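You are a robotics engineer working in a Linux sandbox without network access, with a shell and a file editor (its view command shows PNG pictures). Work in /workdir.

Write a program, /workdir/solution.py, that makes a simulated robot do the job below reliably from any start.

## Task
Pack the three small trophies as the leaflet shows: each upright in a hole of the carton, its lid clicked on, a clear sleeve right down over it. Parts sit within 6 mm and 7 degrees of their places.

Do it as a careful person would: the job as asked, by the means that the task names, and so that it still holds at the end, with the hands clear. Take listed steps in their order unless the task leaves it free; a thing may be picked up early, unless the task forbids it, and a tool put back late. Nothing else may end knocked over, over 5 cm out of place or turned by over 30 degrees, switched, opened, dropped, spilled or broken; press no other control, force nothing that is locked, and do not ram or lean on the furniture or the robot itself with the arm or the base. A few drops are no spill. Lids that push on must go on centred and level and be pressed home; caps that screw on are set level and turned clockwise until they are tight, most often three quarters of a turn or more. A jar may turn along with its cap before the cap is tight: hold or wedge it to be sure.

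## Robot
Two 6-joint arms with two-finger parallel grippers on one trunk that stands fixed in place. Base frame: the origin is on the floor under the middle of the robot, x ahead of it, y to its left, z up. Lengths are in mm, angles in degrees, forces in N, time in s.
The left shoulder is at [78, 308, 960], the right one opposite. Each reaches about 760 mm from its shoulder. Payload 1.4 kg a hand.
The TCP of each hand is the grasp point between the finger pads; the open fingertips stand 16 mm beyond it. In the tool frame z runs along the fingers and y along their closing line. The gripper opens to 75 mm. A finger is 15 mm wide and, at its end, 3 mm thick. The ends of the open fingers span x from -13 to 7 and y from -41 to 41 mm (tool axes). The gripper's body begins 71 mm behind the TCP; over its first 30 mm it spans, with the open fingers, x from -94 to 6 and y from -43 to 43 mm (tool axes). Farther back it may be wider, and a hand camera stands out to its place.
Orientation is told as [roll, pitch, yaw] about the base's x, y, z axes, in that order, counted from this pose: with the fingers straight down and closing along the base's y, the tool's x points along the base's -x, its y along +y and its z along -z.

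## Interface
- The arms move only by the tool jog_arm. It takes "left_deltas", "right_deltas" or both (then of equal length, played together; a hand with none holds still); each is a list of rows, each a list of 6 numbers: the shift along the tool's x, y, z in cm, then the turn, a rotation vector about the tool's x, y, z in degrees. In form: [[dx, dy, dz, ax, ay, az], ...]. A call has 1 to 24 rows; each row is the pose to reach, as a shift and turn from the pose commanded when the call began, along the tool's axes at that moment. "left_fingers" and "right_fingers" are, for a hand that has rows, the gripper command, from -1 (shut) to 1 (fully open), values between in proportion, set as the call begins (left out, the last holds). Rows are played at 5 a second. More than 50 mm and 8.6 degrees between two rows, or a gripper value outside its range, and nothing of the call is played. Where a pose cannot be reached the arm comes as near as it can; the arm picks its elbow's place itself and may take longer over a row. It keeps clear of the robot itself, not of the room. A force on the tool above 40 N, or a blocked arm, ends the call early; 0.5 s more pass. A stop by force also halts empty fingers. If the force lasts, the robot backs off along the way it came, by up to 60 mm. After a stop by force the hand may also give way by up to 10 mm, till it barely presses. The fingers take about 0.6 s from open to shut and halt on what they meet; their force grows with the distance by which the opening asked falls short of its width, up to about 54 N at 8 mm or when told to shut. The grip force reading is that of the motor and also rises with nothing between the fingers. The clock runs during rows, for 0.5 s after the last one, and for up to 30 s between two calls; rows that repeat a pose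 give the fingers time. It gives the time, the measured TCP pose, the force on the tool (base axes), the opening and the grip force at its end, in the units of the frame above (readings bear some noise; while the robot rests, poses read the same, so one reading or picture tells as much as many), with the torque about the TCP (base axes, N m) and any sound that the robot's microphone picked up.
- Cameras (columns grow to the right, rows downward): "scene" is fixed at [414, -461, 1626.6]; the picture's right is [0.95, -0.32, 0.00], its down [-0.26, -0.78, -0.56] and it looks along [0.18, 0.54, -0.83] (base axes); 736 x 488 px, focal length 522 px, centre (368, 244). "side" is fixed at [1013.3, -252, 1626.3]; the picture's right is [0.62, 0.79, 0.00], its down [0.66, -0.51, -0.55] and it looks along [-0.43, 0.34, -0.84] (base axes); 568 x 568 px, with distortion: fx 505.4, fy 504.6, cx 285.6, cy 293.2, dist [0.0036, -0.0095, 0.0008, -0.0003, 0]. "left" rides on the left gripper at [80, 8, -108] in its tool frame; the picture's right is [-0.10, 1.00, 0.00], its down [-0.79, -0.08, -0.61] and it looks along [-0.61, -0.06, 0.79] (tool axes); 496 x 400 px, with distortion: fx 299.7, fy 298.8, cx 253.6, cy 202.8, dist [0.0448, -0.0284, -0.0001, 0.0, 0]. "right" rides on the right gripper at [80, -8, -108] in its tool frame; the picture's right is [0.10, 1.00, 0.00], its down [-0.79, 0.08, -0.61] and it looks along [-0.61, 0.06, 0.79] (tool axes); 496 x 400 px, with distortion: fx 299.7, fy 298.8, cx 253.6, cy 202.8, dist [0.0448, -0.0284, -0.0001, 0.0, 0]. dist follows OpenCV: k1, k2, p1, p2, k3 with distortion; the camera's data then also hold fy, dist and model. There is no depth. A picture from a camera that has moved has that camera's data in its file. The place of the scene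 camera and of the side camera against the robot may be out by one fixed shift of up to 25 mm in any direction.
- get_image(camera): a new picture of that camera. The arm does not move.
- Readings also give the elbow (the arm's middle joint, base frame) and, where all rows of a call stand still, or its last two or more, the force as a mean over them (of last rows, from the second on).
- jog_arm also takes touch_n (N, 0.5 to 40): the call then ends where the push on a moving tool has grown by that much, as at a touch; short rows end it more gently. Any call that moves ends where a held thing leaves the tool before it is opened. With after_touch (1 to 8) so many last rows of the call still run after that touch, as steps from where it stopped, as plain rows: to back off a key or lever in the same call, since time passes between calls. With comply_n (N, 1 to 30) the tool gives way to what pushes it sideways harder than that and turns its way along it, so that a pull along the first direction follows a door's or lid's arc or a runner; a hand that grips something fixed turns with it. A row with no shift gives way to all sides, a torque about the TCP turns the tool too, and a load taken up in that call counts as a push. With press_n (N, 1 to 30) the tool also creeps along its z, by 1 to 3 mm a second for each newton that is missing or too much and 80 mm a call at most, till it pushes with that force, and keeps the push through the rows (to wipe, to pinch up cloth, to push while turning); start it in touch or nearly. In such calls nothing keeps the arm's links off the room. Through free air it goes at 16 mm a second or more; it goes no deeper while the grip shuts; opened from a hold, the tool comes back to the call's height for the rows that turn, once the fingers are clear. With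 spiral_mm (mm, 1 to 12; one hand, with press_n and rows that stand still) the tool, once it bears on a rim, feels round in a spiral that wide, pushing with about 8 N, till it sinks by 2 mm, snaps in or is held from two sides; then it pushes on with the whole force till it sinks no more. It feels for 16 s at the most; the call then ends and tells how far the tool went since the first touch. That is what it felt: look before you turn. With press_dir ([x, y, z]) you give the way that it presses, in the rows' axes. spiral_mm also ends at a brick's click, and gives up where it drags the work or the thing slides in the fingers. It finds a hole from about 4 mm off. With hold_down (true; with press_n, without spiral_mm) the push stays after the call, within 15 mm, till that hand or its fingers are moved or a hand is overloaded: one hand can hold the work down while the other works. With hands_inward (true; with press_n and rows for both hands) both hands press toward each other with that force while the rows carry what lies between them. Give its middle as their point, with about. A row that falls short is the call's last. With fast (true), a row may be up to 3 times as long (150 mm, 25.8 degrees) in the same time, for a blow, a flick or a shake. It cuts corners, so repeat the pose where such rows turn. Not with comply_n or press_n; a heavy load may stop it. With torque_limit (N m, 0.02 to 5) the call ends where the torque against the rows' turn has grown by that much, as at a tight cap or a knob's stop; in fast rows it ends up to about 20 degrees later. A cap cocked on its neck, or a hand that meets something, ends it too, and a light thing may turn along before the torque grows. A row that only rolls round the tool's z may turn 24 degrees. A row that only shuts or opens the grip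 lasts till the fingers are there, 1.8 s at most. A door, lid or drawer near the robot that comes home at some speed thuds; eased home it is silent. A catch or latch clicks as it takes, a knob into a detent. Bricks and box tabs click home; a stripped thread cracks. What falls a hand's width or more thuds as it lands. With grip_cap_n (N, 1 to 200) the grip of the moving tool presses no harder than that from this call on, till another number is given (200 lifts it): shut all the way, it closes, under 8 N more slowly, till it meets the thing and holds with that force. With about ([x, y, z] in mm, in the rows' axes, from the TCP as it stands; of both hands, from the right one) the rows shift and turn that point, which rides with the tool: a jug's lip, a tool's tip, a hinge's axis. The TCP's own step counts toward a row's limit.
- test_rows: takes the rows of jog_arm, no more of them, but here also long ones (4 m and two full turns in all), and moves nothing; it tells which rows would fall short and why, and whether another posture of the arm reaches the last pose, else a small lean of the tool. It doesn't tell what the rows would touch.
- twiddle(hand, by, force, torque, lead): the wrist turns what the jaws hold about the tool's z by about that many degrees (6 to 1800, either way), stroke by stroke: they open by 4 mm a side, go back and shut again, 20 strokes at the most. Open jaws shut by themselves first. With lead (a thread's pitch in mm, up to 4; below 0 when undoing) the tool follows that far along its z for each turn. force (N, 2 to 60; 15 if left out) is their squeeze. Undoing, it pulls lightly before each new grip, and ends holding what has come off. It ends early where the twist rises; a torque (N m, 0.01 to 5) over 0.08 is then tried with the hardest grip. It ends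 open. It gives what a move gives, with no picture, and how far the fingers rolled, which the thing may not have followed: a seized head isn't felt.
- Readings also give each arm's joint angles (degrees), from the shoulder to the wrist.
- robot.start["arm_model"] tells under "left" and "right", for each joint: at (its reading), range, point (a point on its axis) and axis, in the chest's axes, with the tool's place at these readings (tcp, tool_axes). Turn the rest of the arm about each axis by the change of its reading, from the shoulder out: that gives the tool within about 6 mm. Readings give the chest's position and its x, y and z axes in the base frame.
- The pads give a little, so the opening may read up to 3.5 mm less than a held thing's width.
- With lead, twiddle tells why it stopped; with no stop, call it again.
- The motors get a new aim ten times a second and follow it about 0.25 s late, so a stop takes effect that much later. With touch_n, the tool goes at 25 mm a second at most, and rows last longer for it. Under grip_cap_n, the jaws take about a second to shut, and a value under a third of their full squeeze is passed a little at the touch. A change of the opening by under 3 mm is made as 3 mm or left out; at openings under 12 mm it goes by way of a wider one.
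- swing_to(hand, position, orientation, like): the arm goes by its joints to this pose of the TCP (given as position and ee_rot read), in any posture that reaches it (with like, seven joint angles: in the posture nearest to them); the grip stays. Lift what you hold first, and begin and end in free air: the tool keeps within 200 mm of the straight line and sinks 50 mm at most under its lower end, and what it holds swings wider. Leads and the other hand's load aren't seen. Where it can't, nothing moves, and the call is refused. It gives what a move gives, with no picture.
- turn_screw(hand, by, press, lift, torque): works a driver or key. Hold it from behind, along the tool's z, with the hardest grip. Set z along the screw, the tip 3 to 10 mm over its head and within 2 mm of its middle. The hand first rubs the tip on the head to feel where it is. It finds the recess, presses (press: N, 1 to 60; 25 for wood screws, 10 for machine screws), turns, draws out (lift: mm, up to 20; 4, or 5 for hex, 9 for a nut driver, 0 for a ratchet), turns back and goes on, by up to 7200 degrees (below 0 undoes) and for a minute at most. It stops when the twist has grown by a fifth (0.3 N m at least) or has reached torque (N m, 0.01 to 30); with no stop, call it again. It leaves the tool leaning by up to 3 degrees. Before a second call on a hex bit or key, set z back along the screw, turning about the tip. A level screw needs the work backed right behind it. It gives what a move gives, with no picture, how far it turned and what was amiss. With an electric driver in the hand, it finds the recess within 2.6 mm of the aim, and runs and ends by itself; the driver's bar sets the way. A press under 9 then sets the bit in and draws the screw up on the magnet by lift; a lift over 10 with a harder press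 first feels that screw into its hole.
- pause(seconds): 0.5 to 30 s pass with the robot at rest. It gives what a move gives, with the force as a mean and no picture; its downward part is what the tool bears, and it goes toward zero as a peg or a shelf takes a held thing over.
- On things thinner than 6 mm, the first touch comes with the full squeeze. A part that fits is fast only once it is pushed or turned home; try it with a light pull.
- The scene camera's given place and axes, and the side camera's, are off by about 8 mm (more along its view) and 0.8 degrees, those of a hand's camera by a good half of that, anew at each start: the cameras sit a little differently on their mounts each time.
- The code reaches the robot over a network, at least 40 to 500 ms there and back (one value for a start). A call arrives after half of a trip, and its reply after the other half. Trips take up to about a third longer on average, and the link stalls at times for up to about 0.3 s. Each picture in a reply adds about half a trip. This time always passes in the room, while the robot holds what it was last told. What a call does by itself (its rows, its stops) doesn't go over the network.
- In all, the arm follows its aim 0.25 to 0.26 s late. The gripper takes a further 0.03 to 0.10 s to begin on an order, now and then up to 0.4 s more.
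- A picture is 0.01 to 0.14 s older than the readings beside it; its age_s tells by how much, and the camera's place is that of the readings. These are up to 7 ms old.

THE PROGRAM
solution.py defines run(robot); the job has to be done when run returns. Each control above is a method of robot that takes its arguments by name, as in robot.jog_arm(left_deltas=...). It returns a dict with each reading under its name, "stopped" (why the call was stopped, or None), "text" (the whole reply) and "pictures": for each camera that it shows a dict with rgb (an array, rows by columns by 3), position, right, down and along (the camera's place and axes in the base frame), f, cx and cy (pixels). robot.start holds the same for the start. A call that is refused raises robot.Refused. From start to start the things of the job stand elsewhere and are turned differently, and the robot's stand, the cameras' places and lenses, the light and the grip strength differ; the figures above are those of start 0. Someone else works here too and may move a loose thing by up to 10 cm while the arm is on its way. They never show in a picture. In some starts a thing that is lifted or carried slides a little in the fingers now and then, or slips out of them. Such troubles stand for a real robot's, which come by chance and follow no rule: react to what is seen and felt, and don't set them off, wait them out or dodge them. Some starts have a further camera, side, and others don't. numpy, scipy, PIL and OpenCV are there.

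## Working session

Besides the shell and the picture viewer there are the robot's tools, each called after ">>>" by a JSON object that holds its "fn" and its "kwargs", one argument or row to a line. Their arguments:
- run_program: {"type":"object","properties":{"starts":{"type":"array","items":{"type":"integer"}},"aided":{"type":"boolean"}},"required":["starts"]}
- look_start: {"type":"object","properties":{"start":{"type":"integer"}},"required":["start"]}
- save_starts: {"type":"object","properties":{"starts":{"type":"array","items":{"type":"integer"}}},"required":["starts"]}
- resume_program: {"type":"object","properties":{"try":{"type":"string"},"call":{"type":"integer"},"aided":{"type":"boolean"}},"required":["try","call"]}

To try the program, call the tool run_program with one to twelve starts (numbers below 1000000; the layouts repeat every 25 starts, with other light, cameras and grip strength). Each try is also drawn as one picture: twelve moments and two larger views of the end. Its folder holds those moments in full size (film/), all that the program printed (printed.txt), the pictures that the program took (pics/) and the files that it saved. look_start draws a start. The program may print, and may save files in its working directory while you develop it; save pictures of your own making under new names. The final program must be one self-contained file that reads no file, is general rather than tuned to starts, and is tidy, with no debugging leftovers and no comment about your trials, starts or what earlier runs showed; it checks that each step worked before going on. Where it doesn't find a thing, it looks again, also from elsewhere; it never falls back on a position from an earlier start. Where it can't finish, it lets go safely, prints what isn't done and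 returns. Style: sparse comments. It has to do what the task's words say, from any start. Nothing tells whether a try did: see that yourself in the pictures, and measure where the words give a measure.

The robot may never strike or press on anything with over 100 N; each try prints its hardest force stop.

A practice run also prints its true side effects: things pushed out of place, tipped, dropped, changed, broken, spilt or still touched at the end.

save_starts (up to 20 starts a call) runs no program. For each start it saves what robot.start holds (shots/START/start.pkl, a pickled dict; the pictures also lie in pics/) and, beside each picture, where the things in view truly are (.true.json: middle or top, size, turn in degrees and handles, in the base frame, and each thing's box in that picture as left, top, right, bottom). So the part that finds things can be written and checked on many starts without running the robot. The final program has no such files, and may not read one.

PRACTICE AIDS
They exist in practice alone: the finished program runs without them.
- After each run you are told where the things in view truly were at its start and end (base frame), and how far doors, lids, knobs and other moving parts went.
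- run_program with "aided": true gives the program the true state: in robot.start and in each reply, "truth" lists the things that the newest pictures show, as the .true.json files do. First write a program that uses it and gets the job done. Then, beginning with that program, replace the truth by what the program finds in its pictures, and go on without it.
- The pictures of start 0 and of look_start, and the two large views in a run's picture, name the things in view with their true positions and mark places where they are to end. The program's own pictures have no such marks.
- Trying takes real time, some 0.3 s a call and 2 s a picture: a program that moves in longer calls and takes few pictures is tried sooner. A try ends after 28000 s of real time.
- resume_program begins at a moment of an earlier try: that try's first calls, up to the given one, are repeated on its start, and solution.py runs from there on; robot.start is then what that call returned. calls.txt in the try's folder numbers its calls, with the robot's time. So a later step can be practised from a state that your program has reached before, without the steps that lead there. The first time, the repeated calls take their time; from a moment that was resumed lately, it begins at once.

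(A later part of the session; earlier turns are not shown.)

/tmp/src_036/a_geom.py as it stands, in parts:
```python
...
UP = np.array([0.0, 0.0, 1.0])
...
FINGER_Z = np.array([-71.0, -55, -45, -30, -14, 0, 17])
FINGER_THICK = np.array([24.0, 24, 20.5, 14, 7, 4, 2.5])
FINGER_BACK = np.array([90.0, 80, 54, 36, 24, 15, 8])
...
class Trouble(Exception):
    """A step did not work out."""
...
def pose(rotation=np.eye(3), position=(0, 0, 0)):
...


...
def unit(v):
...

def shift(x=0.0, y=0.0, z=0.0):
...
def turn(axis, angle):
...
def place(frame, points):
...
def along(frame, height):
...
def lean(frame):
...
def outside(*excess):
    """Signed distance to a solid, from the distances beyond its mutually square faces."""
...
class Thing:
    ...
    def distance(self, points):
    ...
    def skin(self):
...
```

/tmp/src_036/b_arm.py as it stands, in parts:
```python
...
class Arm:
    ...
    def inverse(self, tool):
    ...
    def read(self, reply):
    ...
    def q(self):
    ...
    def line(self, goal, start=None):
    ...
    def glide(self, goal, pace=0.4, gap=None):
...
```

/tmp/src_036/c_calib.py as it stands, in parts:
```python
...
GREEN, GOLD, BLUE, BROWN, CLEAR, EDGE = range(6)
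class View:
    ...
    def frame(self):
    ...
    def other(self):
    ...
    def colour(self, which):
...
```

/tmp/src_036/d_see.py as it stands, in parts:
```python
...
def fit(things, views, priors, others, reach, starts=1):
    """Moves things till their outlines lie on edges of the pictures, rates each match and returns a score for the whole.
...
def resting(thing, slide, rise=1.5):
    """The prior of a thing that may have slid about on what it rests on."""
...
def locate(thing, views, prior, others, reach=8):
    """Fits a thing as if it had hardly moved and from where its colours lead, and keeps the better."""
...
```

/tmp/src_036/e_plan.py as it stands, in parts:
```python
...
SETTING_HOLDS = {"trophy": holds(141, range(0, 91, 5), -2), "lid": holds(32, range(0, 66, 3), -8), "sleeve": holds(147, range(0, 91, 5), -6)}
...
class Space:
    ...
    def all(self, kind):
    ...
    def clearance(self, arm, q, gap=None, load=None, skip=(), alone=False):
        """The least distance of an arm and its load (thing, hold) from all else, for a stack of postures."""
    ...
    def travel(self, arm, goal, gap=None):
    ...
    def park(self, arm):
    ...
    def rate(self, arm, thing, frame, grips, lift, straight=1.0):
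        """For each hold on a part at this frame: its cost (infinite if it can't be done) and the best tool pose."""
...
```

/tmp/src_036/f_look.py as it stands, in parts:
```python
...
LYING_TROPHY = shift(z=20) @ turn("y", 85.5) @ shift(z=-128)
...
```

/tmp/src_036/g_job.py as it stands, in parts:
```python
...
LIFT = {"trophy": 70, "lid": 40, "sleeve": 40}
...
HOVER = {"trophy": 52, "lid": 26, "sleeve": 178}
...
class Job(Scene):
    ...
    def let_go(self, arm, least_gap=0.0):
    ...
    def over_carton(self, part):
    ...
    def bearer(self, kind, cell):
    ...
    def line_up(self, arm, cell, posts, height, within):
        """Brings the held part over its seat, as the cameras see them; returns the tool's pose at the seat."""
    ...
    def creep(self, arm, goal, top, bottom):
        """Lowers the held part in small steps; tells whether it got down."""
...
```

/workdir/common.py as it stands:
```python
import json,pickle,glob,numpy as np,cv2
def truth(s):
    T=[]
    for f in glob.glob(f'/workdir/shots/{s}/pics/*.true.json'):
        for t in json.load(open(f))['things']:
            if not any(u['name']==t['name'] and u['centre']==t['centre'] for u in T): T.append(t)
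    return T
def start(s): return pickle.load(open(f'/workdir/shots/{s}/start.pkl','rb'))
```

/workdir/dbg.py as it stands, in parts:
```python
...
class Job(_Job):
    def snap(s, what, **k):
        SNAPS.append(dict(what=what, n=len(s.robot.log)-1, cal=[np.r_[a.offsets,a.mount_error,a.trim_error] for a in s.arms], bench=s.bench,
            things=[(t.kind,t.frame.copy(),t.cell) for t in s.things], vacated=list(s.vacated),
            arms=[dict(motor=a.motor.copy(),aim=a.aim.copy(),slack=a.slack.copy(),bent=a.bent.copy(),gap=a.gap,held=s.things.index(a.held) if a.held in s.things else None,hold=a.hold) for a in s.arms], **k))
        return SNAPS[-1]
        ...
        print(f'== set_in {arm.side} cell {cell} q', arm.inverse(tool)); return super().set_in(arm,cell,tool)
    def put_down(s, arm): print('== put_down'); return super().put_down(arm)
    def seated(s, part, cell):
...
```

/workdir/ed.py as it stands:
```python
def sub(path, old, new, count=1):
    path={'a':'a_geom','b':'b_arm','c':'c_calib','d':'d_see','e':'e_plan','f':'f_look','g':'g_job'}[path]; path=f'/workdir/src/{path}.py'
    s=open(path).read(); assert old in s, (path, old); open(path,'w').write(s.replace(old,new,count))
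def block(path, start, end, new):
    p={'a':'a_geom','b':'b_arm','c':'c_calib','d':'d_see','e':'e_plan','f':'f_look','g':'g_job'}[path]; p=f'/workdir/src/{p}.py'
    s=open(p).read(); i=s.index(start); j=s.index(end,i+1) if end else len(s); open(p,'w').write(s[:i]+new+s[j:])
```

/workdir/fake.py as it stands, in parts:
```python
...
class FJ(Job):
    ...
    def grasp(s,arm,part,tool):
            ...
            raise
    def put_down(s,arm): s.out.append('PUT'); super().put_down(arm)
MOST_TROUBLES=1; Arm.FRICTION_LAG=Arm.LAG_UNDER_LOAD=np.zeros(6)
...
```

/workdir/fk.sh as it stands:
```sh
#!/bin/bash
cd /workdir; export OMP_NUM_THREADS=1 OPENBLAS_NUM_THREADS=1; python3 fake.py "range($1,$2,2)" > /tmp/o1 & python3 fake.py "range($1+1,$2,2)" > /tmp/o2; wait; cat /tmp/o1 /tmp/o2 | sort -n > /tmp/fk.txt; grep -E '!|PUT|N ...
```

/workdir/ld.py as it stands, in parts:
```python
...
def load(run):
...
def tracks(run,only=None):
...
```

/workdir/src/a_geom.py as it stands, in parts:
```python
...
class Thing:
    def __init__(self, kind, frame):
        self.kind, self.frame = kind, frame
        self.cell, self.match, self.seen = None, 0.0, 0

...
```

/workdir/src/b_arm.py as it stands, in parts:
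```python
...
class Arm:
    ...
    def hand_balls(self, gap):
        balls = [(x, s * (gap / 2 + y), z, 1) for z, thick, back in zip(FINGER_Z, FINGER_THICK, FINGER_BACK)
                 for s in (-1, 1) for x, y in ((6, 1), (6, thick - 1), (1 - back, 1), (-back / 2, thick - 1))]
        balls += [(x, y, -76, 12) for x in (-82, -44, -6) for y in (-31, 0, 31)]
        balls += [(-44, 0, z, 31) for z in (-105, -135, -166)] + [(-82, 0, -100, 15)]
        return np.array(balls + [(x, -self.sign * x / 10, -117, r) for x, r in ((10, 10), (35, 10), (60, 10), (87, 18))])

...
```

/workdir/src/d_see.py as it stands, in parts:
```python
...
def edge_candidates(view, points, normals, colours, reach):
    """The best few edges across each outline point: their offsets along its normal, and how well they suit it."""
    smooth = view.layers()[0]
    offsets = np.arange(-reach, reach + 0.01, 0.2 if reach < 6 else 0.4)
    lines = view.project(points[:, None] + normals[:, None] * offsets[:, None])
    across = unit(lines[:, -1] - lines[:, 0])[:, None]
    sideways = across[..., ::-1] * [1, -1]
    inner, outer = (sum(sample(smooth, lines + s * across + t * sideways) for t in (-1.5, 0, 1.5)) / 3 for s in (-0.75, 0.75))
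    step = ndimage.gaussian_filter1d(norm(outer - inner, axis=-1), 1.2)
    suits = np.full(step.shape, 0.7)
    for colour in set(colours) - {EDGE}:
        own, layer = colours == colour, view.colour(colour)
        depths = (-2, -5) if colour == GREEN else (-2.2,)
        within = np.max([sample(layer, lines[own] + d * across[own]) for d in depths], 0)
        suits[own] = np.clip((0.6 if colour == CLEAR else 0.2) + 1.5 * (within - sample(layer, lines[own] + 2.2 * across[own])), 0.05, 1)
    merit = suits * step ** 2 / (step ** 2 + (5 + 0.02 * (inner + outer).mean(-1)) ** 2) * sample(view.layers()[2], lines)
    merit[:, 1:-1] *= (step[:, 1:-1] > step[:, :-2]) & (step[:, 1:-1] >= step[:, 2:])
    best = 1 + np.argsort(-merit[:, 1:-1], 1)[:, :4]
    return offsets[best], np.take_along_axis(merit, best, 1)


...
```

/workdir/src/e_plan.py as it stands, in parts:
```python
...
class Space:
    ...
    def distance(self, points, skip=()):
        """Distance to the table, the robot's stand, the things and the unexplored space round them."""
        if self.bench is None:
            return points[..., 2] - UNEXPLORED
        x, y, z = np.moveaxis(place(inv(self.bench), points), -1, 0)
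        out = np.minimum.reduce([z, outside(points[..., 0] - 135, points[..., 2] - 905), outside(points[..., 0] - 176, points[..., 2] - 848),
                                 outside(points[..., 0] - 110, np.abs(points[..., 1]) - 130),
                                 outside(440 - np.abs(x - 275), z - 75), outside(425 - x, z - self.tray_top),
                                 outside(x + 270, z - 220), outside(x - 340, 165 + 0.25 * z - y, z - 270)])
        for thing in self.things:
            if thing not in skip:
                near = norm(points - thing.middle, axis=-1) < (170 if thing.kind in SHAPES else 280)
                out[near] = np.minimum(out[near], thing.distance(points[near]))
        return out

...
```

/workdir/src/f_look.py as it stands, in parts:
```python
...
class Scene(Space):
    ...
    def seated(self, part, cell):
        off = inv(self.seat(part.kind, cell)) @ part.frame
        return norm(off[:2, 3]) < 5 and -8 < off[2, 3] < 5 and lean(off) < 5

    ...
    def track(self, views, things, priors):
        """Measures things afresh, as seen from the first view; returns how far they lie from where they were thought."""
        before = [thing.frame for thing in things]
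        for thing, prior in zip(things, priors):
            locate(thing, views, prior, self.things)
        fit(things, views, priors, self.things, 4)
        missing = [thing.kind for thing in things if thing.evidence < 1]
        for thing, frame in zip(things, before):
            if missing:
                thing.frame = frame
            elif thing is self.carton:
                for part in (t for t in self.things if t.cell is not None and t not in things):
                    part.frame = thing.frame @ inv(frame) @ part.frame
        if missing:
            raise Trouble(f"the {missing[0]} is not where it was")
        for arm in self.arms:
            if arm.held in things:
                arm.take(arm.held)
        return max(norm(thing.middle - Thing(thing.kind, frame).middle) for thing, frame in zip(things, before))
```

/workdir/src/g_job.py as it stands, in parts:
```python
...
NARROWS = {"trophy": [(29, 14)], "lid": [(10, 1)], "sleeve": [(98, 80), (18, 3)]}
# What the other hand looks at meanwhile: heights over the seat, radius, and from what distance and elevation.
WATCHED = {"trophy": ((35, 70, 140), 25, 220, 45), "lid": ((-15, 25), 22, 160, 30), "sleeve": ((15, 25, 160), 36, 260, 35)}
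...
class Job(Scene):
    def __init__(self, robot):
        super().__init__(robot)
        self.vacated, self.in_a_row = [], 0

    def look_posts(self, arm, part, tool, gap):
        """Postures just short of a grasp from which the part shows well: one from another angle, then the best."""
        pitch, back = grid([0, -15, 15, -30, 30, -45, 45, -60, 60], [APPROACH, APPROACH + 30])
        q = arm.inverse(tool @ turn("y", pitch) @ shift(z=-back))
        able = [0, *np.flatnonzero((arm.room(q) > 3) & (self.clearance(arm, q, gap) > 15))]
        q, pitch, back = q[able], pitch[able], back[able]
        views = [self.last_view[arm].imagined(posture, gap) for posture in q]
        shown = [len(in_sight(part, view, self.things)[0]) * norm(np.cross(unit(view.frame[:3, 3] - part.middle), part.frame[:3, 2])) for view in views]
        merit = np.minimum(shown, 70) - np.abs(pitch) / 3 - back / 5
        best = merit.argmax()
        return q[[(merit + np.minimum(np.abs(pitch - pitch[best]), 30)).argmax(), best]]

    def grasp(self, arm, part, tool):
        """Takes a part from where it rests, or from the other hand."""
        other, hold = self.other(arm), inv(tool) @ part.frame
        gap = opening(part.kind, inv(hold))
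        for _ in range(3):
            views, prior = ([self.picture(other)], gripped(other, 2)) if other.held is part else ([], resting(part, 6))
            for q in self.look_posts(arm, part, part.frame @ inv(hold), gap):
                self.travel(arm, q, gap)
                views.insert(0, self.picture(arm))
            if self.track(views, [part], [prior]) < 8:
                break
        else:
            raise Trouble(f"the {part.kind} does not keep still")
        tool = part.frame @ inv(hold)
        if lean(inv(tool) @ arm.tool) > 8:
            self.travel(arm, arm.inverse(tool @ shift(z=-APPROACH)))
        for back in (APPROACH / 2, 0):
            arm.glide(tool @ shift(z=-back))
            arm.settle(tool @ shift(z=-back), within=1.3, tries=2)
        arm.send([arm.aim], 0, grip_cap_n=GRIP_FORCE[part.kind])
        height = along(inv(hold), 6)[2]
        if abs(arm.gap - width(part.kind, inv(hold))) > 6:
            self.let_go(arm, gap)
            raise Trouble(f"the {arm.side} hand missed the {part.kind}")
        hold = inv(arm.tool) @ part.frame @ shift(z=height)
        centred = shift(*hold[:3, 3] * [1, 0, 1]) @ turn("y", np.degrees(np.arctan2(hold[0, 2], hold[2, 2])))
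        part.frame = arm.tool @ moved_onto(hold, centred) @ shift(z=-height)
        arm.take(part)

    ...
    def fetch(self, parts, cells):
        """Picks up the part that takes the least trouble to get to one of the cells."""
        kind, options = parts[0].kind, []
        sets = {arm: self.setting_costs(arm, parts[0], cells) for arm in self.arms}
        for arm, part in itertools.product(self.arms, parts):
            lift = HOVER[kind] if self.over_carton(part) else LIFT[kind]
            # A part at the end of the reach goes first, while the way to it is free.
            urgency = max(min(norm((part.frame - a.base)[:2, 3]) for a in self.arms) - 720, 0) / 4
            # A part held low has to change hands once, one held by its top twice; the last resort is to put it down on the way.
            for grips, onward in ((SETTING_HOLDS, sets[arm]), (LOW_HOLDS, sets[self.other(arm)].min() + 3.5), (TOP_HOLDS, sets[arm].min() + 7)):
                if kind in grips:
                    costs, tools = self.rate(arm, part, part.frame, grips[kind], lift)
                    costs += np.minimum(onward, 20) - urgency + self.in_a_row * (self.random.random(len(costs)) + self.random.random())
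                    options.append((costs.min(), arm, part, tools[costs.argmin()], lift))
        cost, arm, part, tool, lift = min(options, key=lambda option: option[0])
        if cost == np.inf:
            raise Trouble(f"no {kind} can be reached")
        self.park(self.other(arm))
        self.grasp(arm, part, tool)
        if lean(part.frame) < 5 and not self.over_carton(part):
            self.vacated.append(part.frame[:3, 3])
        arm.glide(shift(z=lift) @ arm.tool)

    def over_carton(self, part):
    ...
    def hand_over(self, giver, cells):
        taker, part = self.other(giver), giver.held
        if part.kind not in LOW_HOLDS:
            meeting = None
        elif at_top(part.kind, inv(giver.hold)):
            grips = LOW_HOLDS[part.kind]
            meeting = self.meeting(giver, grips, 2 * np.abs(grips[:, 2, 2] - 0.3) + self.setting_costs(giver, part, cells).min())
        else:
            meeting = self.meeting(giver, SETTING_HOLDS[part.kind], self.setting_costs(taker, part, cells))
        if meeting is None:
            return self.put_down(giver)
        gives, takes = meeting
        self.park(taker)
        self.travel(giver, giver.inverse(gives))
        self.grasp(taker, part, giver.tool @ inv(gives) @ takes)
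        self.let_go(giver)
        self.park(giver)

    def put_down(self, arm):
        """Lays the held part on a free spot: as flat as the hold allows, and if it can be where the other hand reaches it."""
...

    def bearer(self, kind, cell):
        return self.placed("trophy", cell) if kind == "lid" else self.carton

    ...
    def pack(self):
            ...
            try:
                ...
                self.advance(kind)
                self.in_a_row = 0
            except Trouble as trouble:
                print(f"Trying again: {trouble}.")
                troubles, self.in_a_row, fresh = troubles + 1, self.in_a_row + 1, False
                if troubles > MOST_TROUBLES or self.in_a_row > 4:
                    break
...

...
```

View /tmp/o.png

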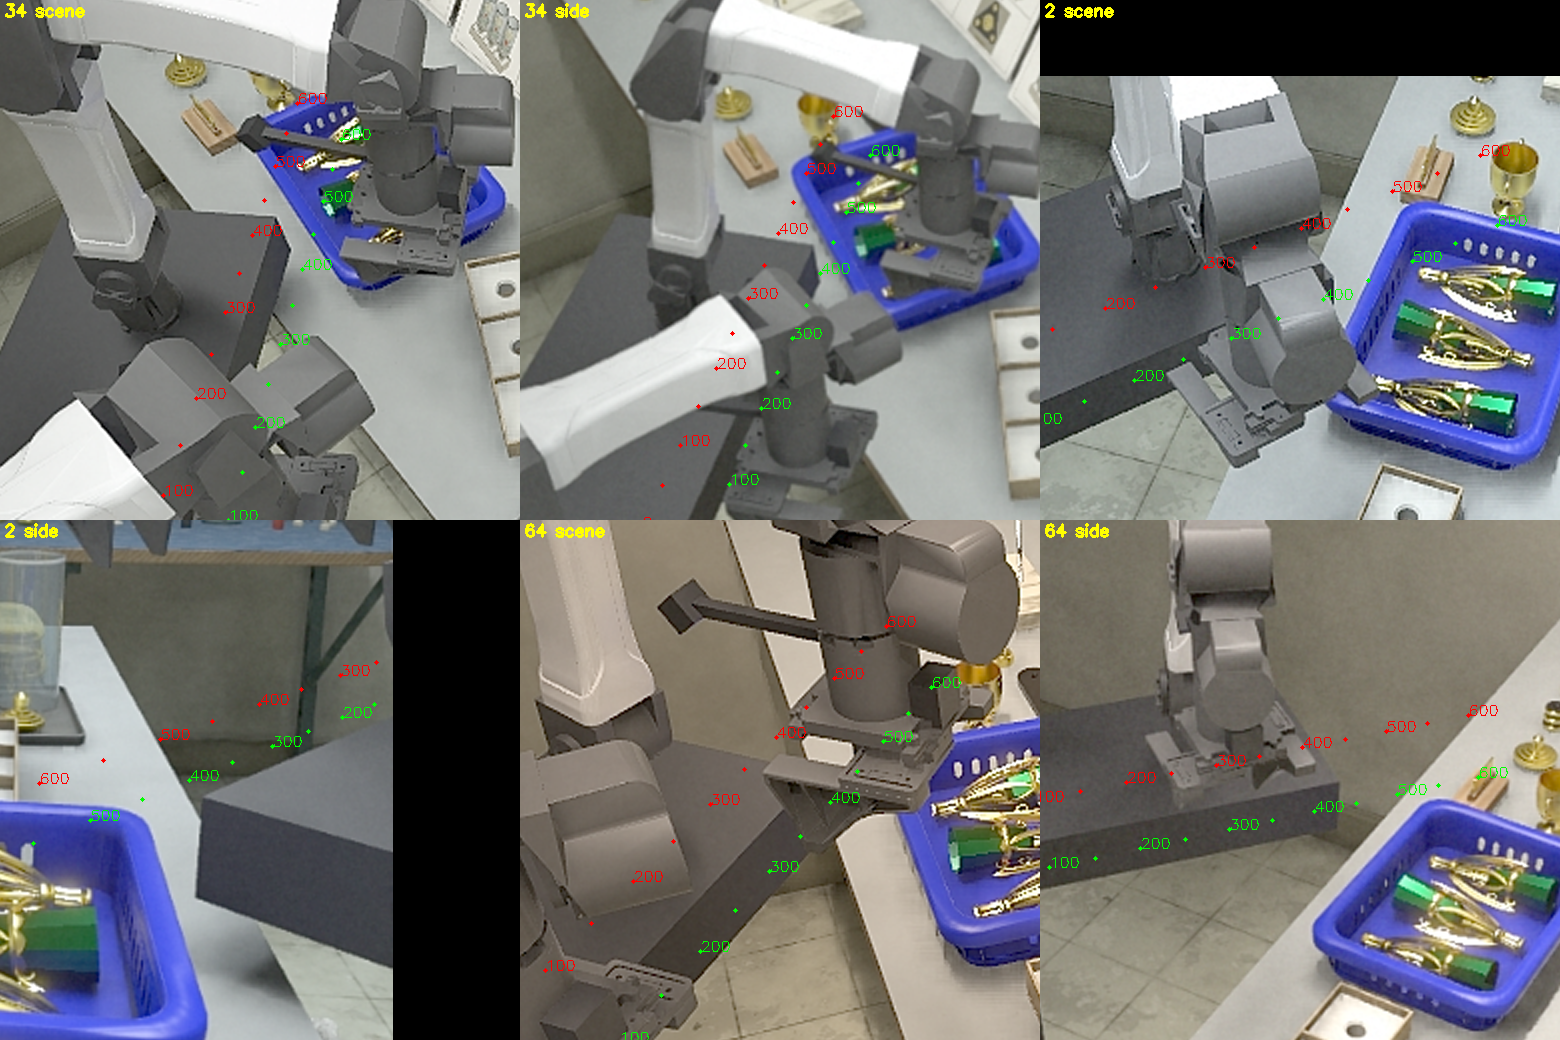

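```bash
cd /workdir && cat > x2.py <<'E'
exec(open('ld.py').read())
from multiprocessing import Pool
def one(run):
    out=[]; rg=np.random.default_rng(0)
    for sn,J,V,T in tracks(run,[s['n'] for s in load(run)[1] if s['what']=='track' and len(s['which'])==1 and s['things'][s['which'][0]][0]=='trophy' and all(a['held'] is None for a in s['arms'])]):
        t,p=T[0],sn['priors'][0]; f=t.frame
        if lean(f)<70: continue
        r=[]
        for d in ([0,0,0],[20,25,0],[-30,10,0],[35,-35,0],[0,-30,0]):
            t.frame=shift(*d)@f; p=resting(t,6); locate(t,V,p,J.things); fit([t],V,[p],J.things,4); r.append((t.evidence,norm(along(t.frame,75)-along(f,75))))
        out.append(r)
    return out
R=np.array(sum(Pool(2).map(one,[os.path.basename(p) for p in sorted(glob.glob('runs/036*'))],1),[]))
print('true',np.sort(R[:,0,0]).round(1),R[:,0,1].max().round(1)); W=R[:,1:].reshape(-1,2); print('wrong',np.sort(W[W[:,1]>10,0])[-12:].round(1),(W[:,1]>10).sum(),len(W))
E
OMP_NUM_THREADS=1 python3 x2.py; PYTHONPATH=. python3 - <<'E'
from ed import *
sub('d','''        own, layer = colours == colour, view.colour(colour)
''','''        own, layer = colours == colour, view.colour(colour) - view.colour(BLUE) * (colour in (GOLD, GREEN))
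''')
sub('e','''        out = np.minimum.reduce([z, outside(points[..., 0] - 135, points[..., 2] - 905), outside(points[..., 0] - 176, points[..., 2] - 848),
                                 outside(points[..., 0] - 110, np.abs(points[..., 1]) - 130),
''','''        ahead, aside, height = points[..., 0], np.abs(points[..., 1]), points[..., 2]
        out = np.minimum.reduce([z, outside(ahead - 135, aside - 375, height - 905), outside(ahead - 176, aside - 450, height - 848),
                                 outside(ahead - 110, aside - 130),
''')
sub('b','''        balls = [(x, s * (gap / 2 + y), z, 1) for z, thick, back in zip(FINGER_Z, FINGER_THICK, FINGER_BACK)
''','''        balls = [(x, s * (gap / 2 + y), z, 1) for z, thick, back in zip(FINGER_Z, FINGER_THICK, np.minimum(25 - FINGER_Z, 90))
''')
sub('f','''norm(off[:2, 3]) < 5 and -8''','''norm(off[:2, 3]) < 8 and -8''')
sub('f','''        """Measures things afresh, as seen from the first view; returns how far they lie from where they were thought."""''','''        """Measures things afresh, of which the first two must show; returns how far they lie from where they were thought."""''')
sub('f','''for thing in things if thing.evidence < 1]''','''for thing in things[:2] if thing.evidence < 1]''')
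sub('g','''            for _ in range(3):
                arm.glide(shift(z=top) @ goal)
                goal = self.line_up(arm, cell, posts, top, 1.5)
                if self.creep(arm, goal, top, bottom):''','''            for nudge in NUDGES:
                arm.glide(shift(z=top) @ goal)
                goal = self.line_up(arm, cell, posts, top, 1.5)
                if self.creep(arm, nudge @ goal, top, bottom):''')
sub('g','''# What the other hand looks''','''NUDGES = shift([0, 0, -0.5, -0.5], [0, 0, 2, -2])
# What the other hand looks''')
sub('g','''        return q[[(merit + np.minimum(np.abs(pitch - pitch[best]), 30)).argmax(), best]]''','''        merit += np.minimum(np.abs(pitch - pitch[best]), 30)
        merit[best] -= 30
        return q[[merit.argmax(), best]]''')
sub('g','self.in_a_row > 4','self.in_a_row > 6')
E
OMP_NUM_THREADS=1 python3 x2.py
```

```text
true [0.7 0.8 0.9 1.  1.  1.  1.  1.1 1.1 1.3 1.3 1.3 1.4 1.6 1.7 2.  2.2 2.3 2.3 2.4 2.7 2.8 2.8 3.3 3.4 3.4 3.5 4.  4.  5.4] 7.3
wrong [0.9 0.9 0.9 0.9 1.2 1.2 1.4 1.4 1.5 1.6 2.1 3.6] 110 120
true [2.  2.4 2.7 2.8 2.9 3.  3.  3.1 3.1 3.2 3.2 3.3 3.3 3.6 4.  4.  4.  4.  4.3 4.3 4.3 4.5 4.5 5.3 5.3 5.4 5.5 5.8 6.1 6.7] 11.4
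wrong [1.2 1.3 1.3 1.3 1.4 1.4 1.5 1.7 2.3 2.3 2.5 4.2] 109 120
```

```bash
cd /workdir && sed -i 's/view.colour(colour) - view.colour(BLUE) \* (colour in (GOLD, GREEN))/view.colour(colour) - view.colour(BLUE) * (colour == GOLD) \/ 2/' src/d_see.py && OMP_NUM_THREADS=1 python3 x2.py;  time OMP_NUM_THREADS=1 python3 sv.py 036
```

```text
true [1.3 1.4 2.3 2.4 2.5 2.6 2.6 2.8 2.8 2.8 2.8 2.9 2.9 3.2 3.3 3.5 3.5 3.6 3.7 3.8 4.1 4.6 5.  5.1 5.1 5.1 5.4 5.7 6.2 6.4] 7.3
wrong [0.8 0.9 1.  1.  1.1 1.3 1.5 1.5 1.9 2.3 2.4 3.5] 109 120
the carton is nowhere to be seen
204.0 15v ca15.3 sl7.0 sl6.2 tr9.1 tr8.0 tr6.1 li9.1 li9.0 li6.5 MISSING
204.1 11v ca10.5 sl6.6 sl6.2 sl4.2 tr7.4 tr6.6 tr6.4 li8.9 li8.7 li8.4
205.0 15v ca17.4 sl7.3 sl6.9 sl5.5 tr9.7 tr9.3 tr8.4 li8.9 li7.8 li7.7
205.1 11v ca10.7 sl6.7 sl6.3 sl5.7 tr9.9 tr9.7 tr6.6 li7.2 li7.0 li6.0
209.0 15v ca14.1 sl7.4 sl5.6 sl4.4 tr9.3 tr7.1 tr6.0 li8.7 li8.6 li7.7
209.1 11v ca11.1 sl4.8 sl4.3 sl3.6 tr9.6 tr8.9 tr7.1 li7.1 li6.9 li6.8
209.2 11v ca6.5 sl5.2 sl4.7 sl3.6 tr10.2 tr9.1 tr8.9 li5.9 li5.8 li3.9
209.3 6v ca7.1 sl tr tr tr li li li sl3.3 sl2.8
209.4 6v ca9.2 sl tr tr tr li li li sl7.7 sl6.9
211.0 15v ca13.5 sl7.5 sl7.2 sl6.7 tr8.4 tr7.9 tr6.9 li9.2 li8.5 li5.6
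213.0 15v ca14.5 sl6.8 sl6.3 sl5.3 tr8.6 tr7.4 tr5.9 li7.7 li6.9 li4.8
213.1 11v ca11.1 sl5.9 sl5.8 sl4.6 tr8.7 tr7.5 tr6.8 li4.8 li3.6 li3.2
213.2 11v ca10.8 sl7.3 sl6.9 sl5.7 tr9.1 tr9.0 tr8.0 li6.3 li5.8 li5.6
217.0 15v li li li MISSING
217.1 15v ca15.2 sl8.2 sl7.7 sl6.5 tr7.6 tr5.6 tr4.8 li10.9 li9.9 li8.4
218.0 15v ca16.9 sl8.5 sl6.9 sl6.7 tr10.0 tr7.8 tr6.4 li8.9 li6.6 li6.3
218.1 11v ca12.0 tr tr tr li li li sl7.1 sl5.8 sl5.5
218.2 11v ca9.2 tr tr tr li li li sl7.2 sl6.9 sl6.4
219.0 15v ca17.7 sl8.3 sl6.3 sl4.9 tr8.7 tr7.0 tr5.2 li10.4 li9.5 li9.2
219.1 11v ca13.3 sl7.7 sl6.0 sl5.6 tr8.7 tr8.4 tr5.9 li7.5 li6.4 li5.8
219.2 11v ca11.6 sl7.4 sl6.7 sl6.3 tr9.1 tr8.2 tr7.8 li7.0 li4.3 li1.3
219.3 11v ca12.1 tr li sl5.4 sl5.1 sl4.5 tr8.9 tr7.5 li8.3 li5.9
real	3m33.371s
user	6m20.012s
sys	0m1.628s
```

```bash
cd /workdir && PYTHONPATH=. python3 - <<'E'
from ed import *
block('g','    def put_down(self, arm):','    def bearer(','''    def put_down(self, arm, pass_on=False):
        """Puts the held part back, or on a free spot; to pass it on, where the other hand reaches it."""
        part, draw, count, options = arm.held, self.random, 1500, []
        stance, slants = (shift(z=4) @ LYING_TROPHY, [0, 0, 0, 20, 45]) if part.kind == "trophy" else (np.eye(4), [0])
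        spots, slants = pose(position=draw.uniform([180, -90, 0], [400, 130, 0], (count, 3))), draw.choice(slants, count)
        frames = self.bench @ spots @ turn("z", draw.uniform(0, 360, count)) @ stance @ turn("y", -slants)
        if part.home is not None and not pass_on:
            frames[0], slants[0] = part.home, -10
        free = self.distance(place(frames, part.skin()) * [1, 1, 0] + along(self.bench, 32) * UP, [part]).min(1)
        for i in np.flatnonzero(free > 5)[:80]:
            costs, tools = self.rate(arm, part, frames[i], inv(arm.hold)[None], 70)
            if pass_on and costs[0] < np.inf:
                costs += min(self.rate(self.other(arm), part, frames[i], SETTING_HOLDS[part.kind][::3], 70)[0].min(), 10)
            options.append((costs[0] + slants[i] + 40 / free[i], tools[0]))
        cost, tool = min(options, key=lambda option: option[0], default=(np.inf, None))
        if cost == np.inf:
            raise Trouble(f"no room to put the {part.kind} down")
        self.park(self.other(arm))
        self.travel(arm, arm.inverse(shift(z=70) @ tool))
        arm.glide(tool)
        self.let_go(arm)

    def rake(self, lid):
        """Draws a lid that lies beyond reach nearer, with a sleeve held over it."""
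        arm, over, options = min(self.arms, key=lambda arm: norm((lid.frame - arm.base)[:2, 3])), shift(*along(lid.frame, 10)), []
        pull = 65 * unit((arm.base - lid.frame)[:3, 3] * [1, 1, 0])
        for sleeve in (t for t in self.all("sleeve") if t.cell is None):
            costs, tools = self.rate(arm, sleeve, sleeve.frame, SETTING_HOLDS["sleeve"], LIFT["sleeve"])
            costs += self.rate(arm, sleeve, over, SETTING_HOLDS["sleeve"], 50)[0] + norm(sleeve.middle - lid.middle - pull) / 50
            options.append((costs.min(), sleeve, tools[costs.argmin()]))
        cost, sleeve, tool = min(options, key=lambda option: option[0], default=(np.inf, None, None))
        if cost == np.inf:
            raise Trouble("no lid can be reached")
        self.pick_up(arm, sleeve, tool)
        costs, tools = self.rate(arm, sleeve, over, inv(arm.hold)[None], 50)
        if costs[0] < np.inf and self.clearance(arm, arm.line(shift(*pull + 10 * UP) @ tools[0], shift(z=10) @ tools[0]), skip=[lid]).min() > 0:
            self.travel(arm, arm.inverse(shift(z=50) @ tools[0]))
            for step in (-50 * UP, pull, 50 * UP):
                arm.glide(shift(*step) @ arm.tool, 0.25)
            lid.frame = shift(*0.75 * pull) @ lid.frame
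        self.put_down(arm)

''')
sub('g','''            return self.put_down(giver)''','''            return self.put_down(giver, pass_on=True)''')
sub('g','''        self.vacated, self.in_a_row = [], 0
''','''        self.in_a_row = 0
''')
sub('a','''        self.cell, self.match, self.seen = None, 0.0, 0''','''        self.cell, self.home, self.match, self.seen = None, None, 0.0, 0''')
sub('g','''            lift = HOVER[kind] if self.over_carton(part) else LIFT[kind]
''','')
sub('g','''grips[kind], lift)''','''grips[kind], self.lift(part))''')
sub('g','''tools[costs.argmin()], lift))
        cost, arm, part, tool, lift = min(options, key=lambda option: option[0])
        if cost == np.inf:
            raise Trouble(f"no {kind} can be reached")
        self.park(self.other(arm))
        self.grasp(arm, part, tool)
        if lean(part.frame) < 5 and not self.over_carton(part):
            self.vacated.append(part.frame[:3, 3])
        arm.glide(shift(z=lift) @ arm.tool)
''','''tools[costs.argmin()]))
        cost, arm, part, tool = min(options, key=lambda option: option[0])
        if cost < np.inf:
            self.pick_up(arm, part, tool)
        elif kind == "lid" and lean(part.frame) < 10 and not self.over_carton(part):
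            self.rake(part)
        else:
            raise Trouble(f"no {kind} can be reached")

    def pick_up(self, arm, part, tool):
        self.park(self.other(arm))
        self.grasp(arm, part, tool)
        part.home = None if self.over_carton(part) else part.frame
        arm.glide(shift(z=self.lift(part)) @ arm.tool)

    def lift(self, part):
        return (HOVER if self.over_carton(part) else LIFT)[part.kind]
''')
E
sed -i 's/ vacated=list(s.vacated),//' dbg.py; time OMP_NUM_THREADS=1 python3 fake.py "[22,34]"; (timeout 2400 ./fk.sh 0 100 > /tmp/fk.out 2>&1 &)
```

```text
22  tL^-55>0(w411) tL_95 tR^40>2 tL_95 tR^50>1 lR^51>2 lR^51>1 sR^80 PUT lR^54>0 sR^65>2 sR^70>0 sR^80>1(c3) 582s 24
34  tL^-70>0(w480) tL_85 tR^90>2 tL^110 tR_-115 205s 12Traceback (most recent call last):
  File "/workdir/fake.py", line 58, in <module>
    try: J.pack()
         ~~~~~~^^
  File "/workdir/src/g_job.py", line 293, in pack
    self.advance(kind)
    ~~~~~~~~~~~~^^^^^^
  File "/workdir/src/g_job.py", line 280, in advance
    return self.set_in(arm, cell, tools[0]) if costs[0] < np.inf else self.hand_over(arm, cells)
                                                                      ~~~~~~~~~~~~~~^^^^^^^^^^^^
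  File "/workdir/src/g_job.py", line 131, in hand_over
    return self.put_down(giver, pass_on=True)
           ~~~~~~~~~~~~~^^^^^^^^^^^^^^^^^^^^^
TypeError: FJ.put_down() got an unexpected keyword argument 'pass_on'

real	0m36.151s
user	0m35.204s
sys	0m1.228s
```

```bash
cd /workdir && pkill -f fake.py; sed -i "s/def put_down(s,arm): s.out.append('PUT'); super().put_down(arm)/def put_down(s,arm,**k): s.out.append('PUT'); super().put_down(arm,**k); s.out[-1]+=str([round(lean(t.frame)) for t in s.all('trophy')])/" fake.py; sed -i "s/def put_down(s, arm): print('== put_down'); return super().put_down(arm)/def put_down(s, arm, **k): print('== put_down', k); return super().put_down(arm, **k)/" dbg.py; timeout 3000 ./fk.sh 0 100
```

```text
Still running in the background as job /tmp/bash_jobs.1000/ca6055f63aaf (pid 4224).
```

```bash
cd /workdir; cat /tmp/bash_jobs.1000/ca6055f63aaf/rc 2>/dev/null; tail -50 /tmp/bash_jobs.1000/ca6055f63aaf/stdout; cat fk.sh; wc -l src/*.py
```

```text
#!/bin/bash
cd /workdir; export OMP_NUM_THREADS=1 OPENBLAS_NUM_THREADS=1; python3 fake.py "range($1,$2,2)" > /tmp/o1 & python3 fake.py "range($1+1,$2,2)" > /tmp/o2; wait; cat /tmp/o1 /tmp/o2 | sort -n > /tmp/fk.txt; grep -E '!|PUT|NOVIEW|FAIL|s[LR]_' /tmp/fk.txt | sed 's/  */ /g'; echo total $(wc -l < /tmp/fk.txt) doubles $(grep -o 'tR_' /tmp/fk.txt | wc -l)
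  159 src/a_geom.py
  252 src/b_arm.py
  256 src/c_calib.py
  267 src/d_see.py
  189 src/e_plan.py
  179 src/f_look.py
  318 src/g_job.py
 1620 total
```

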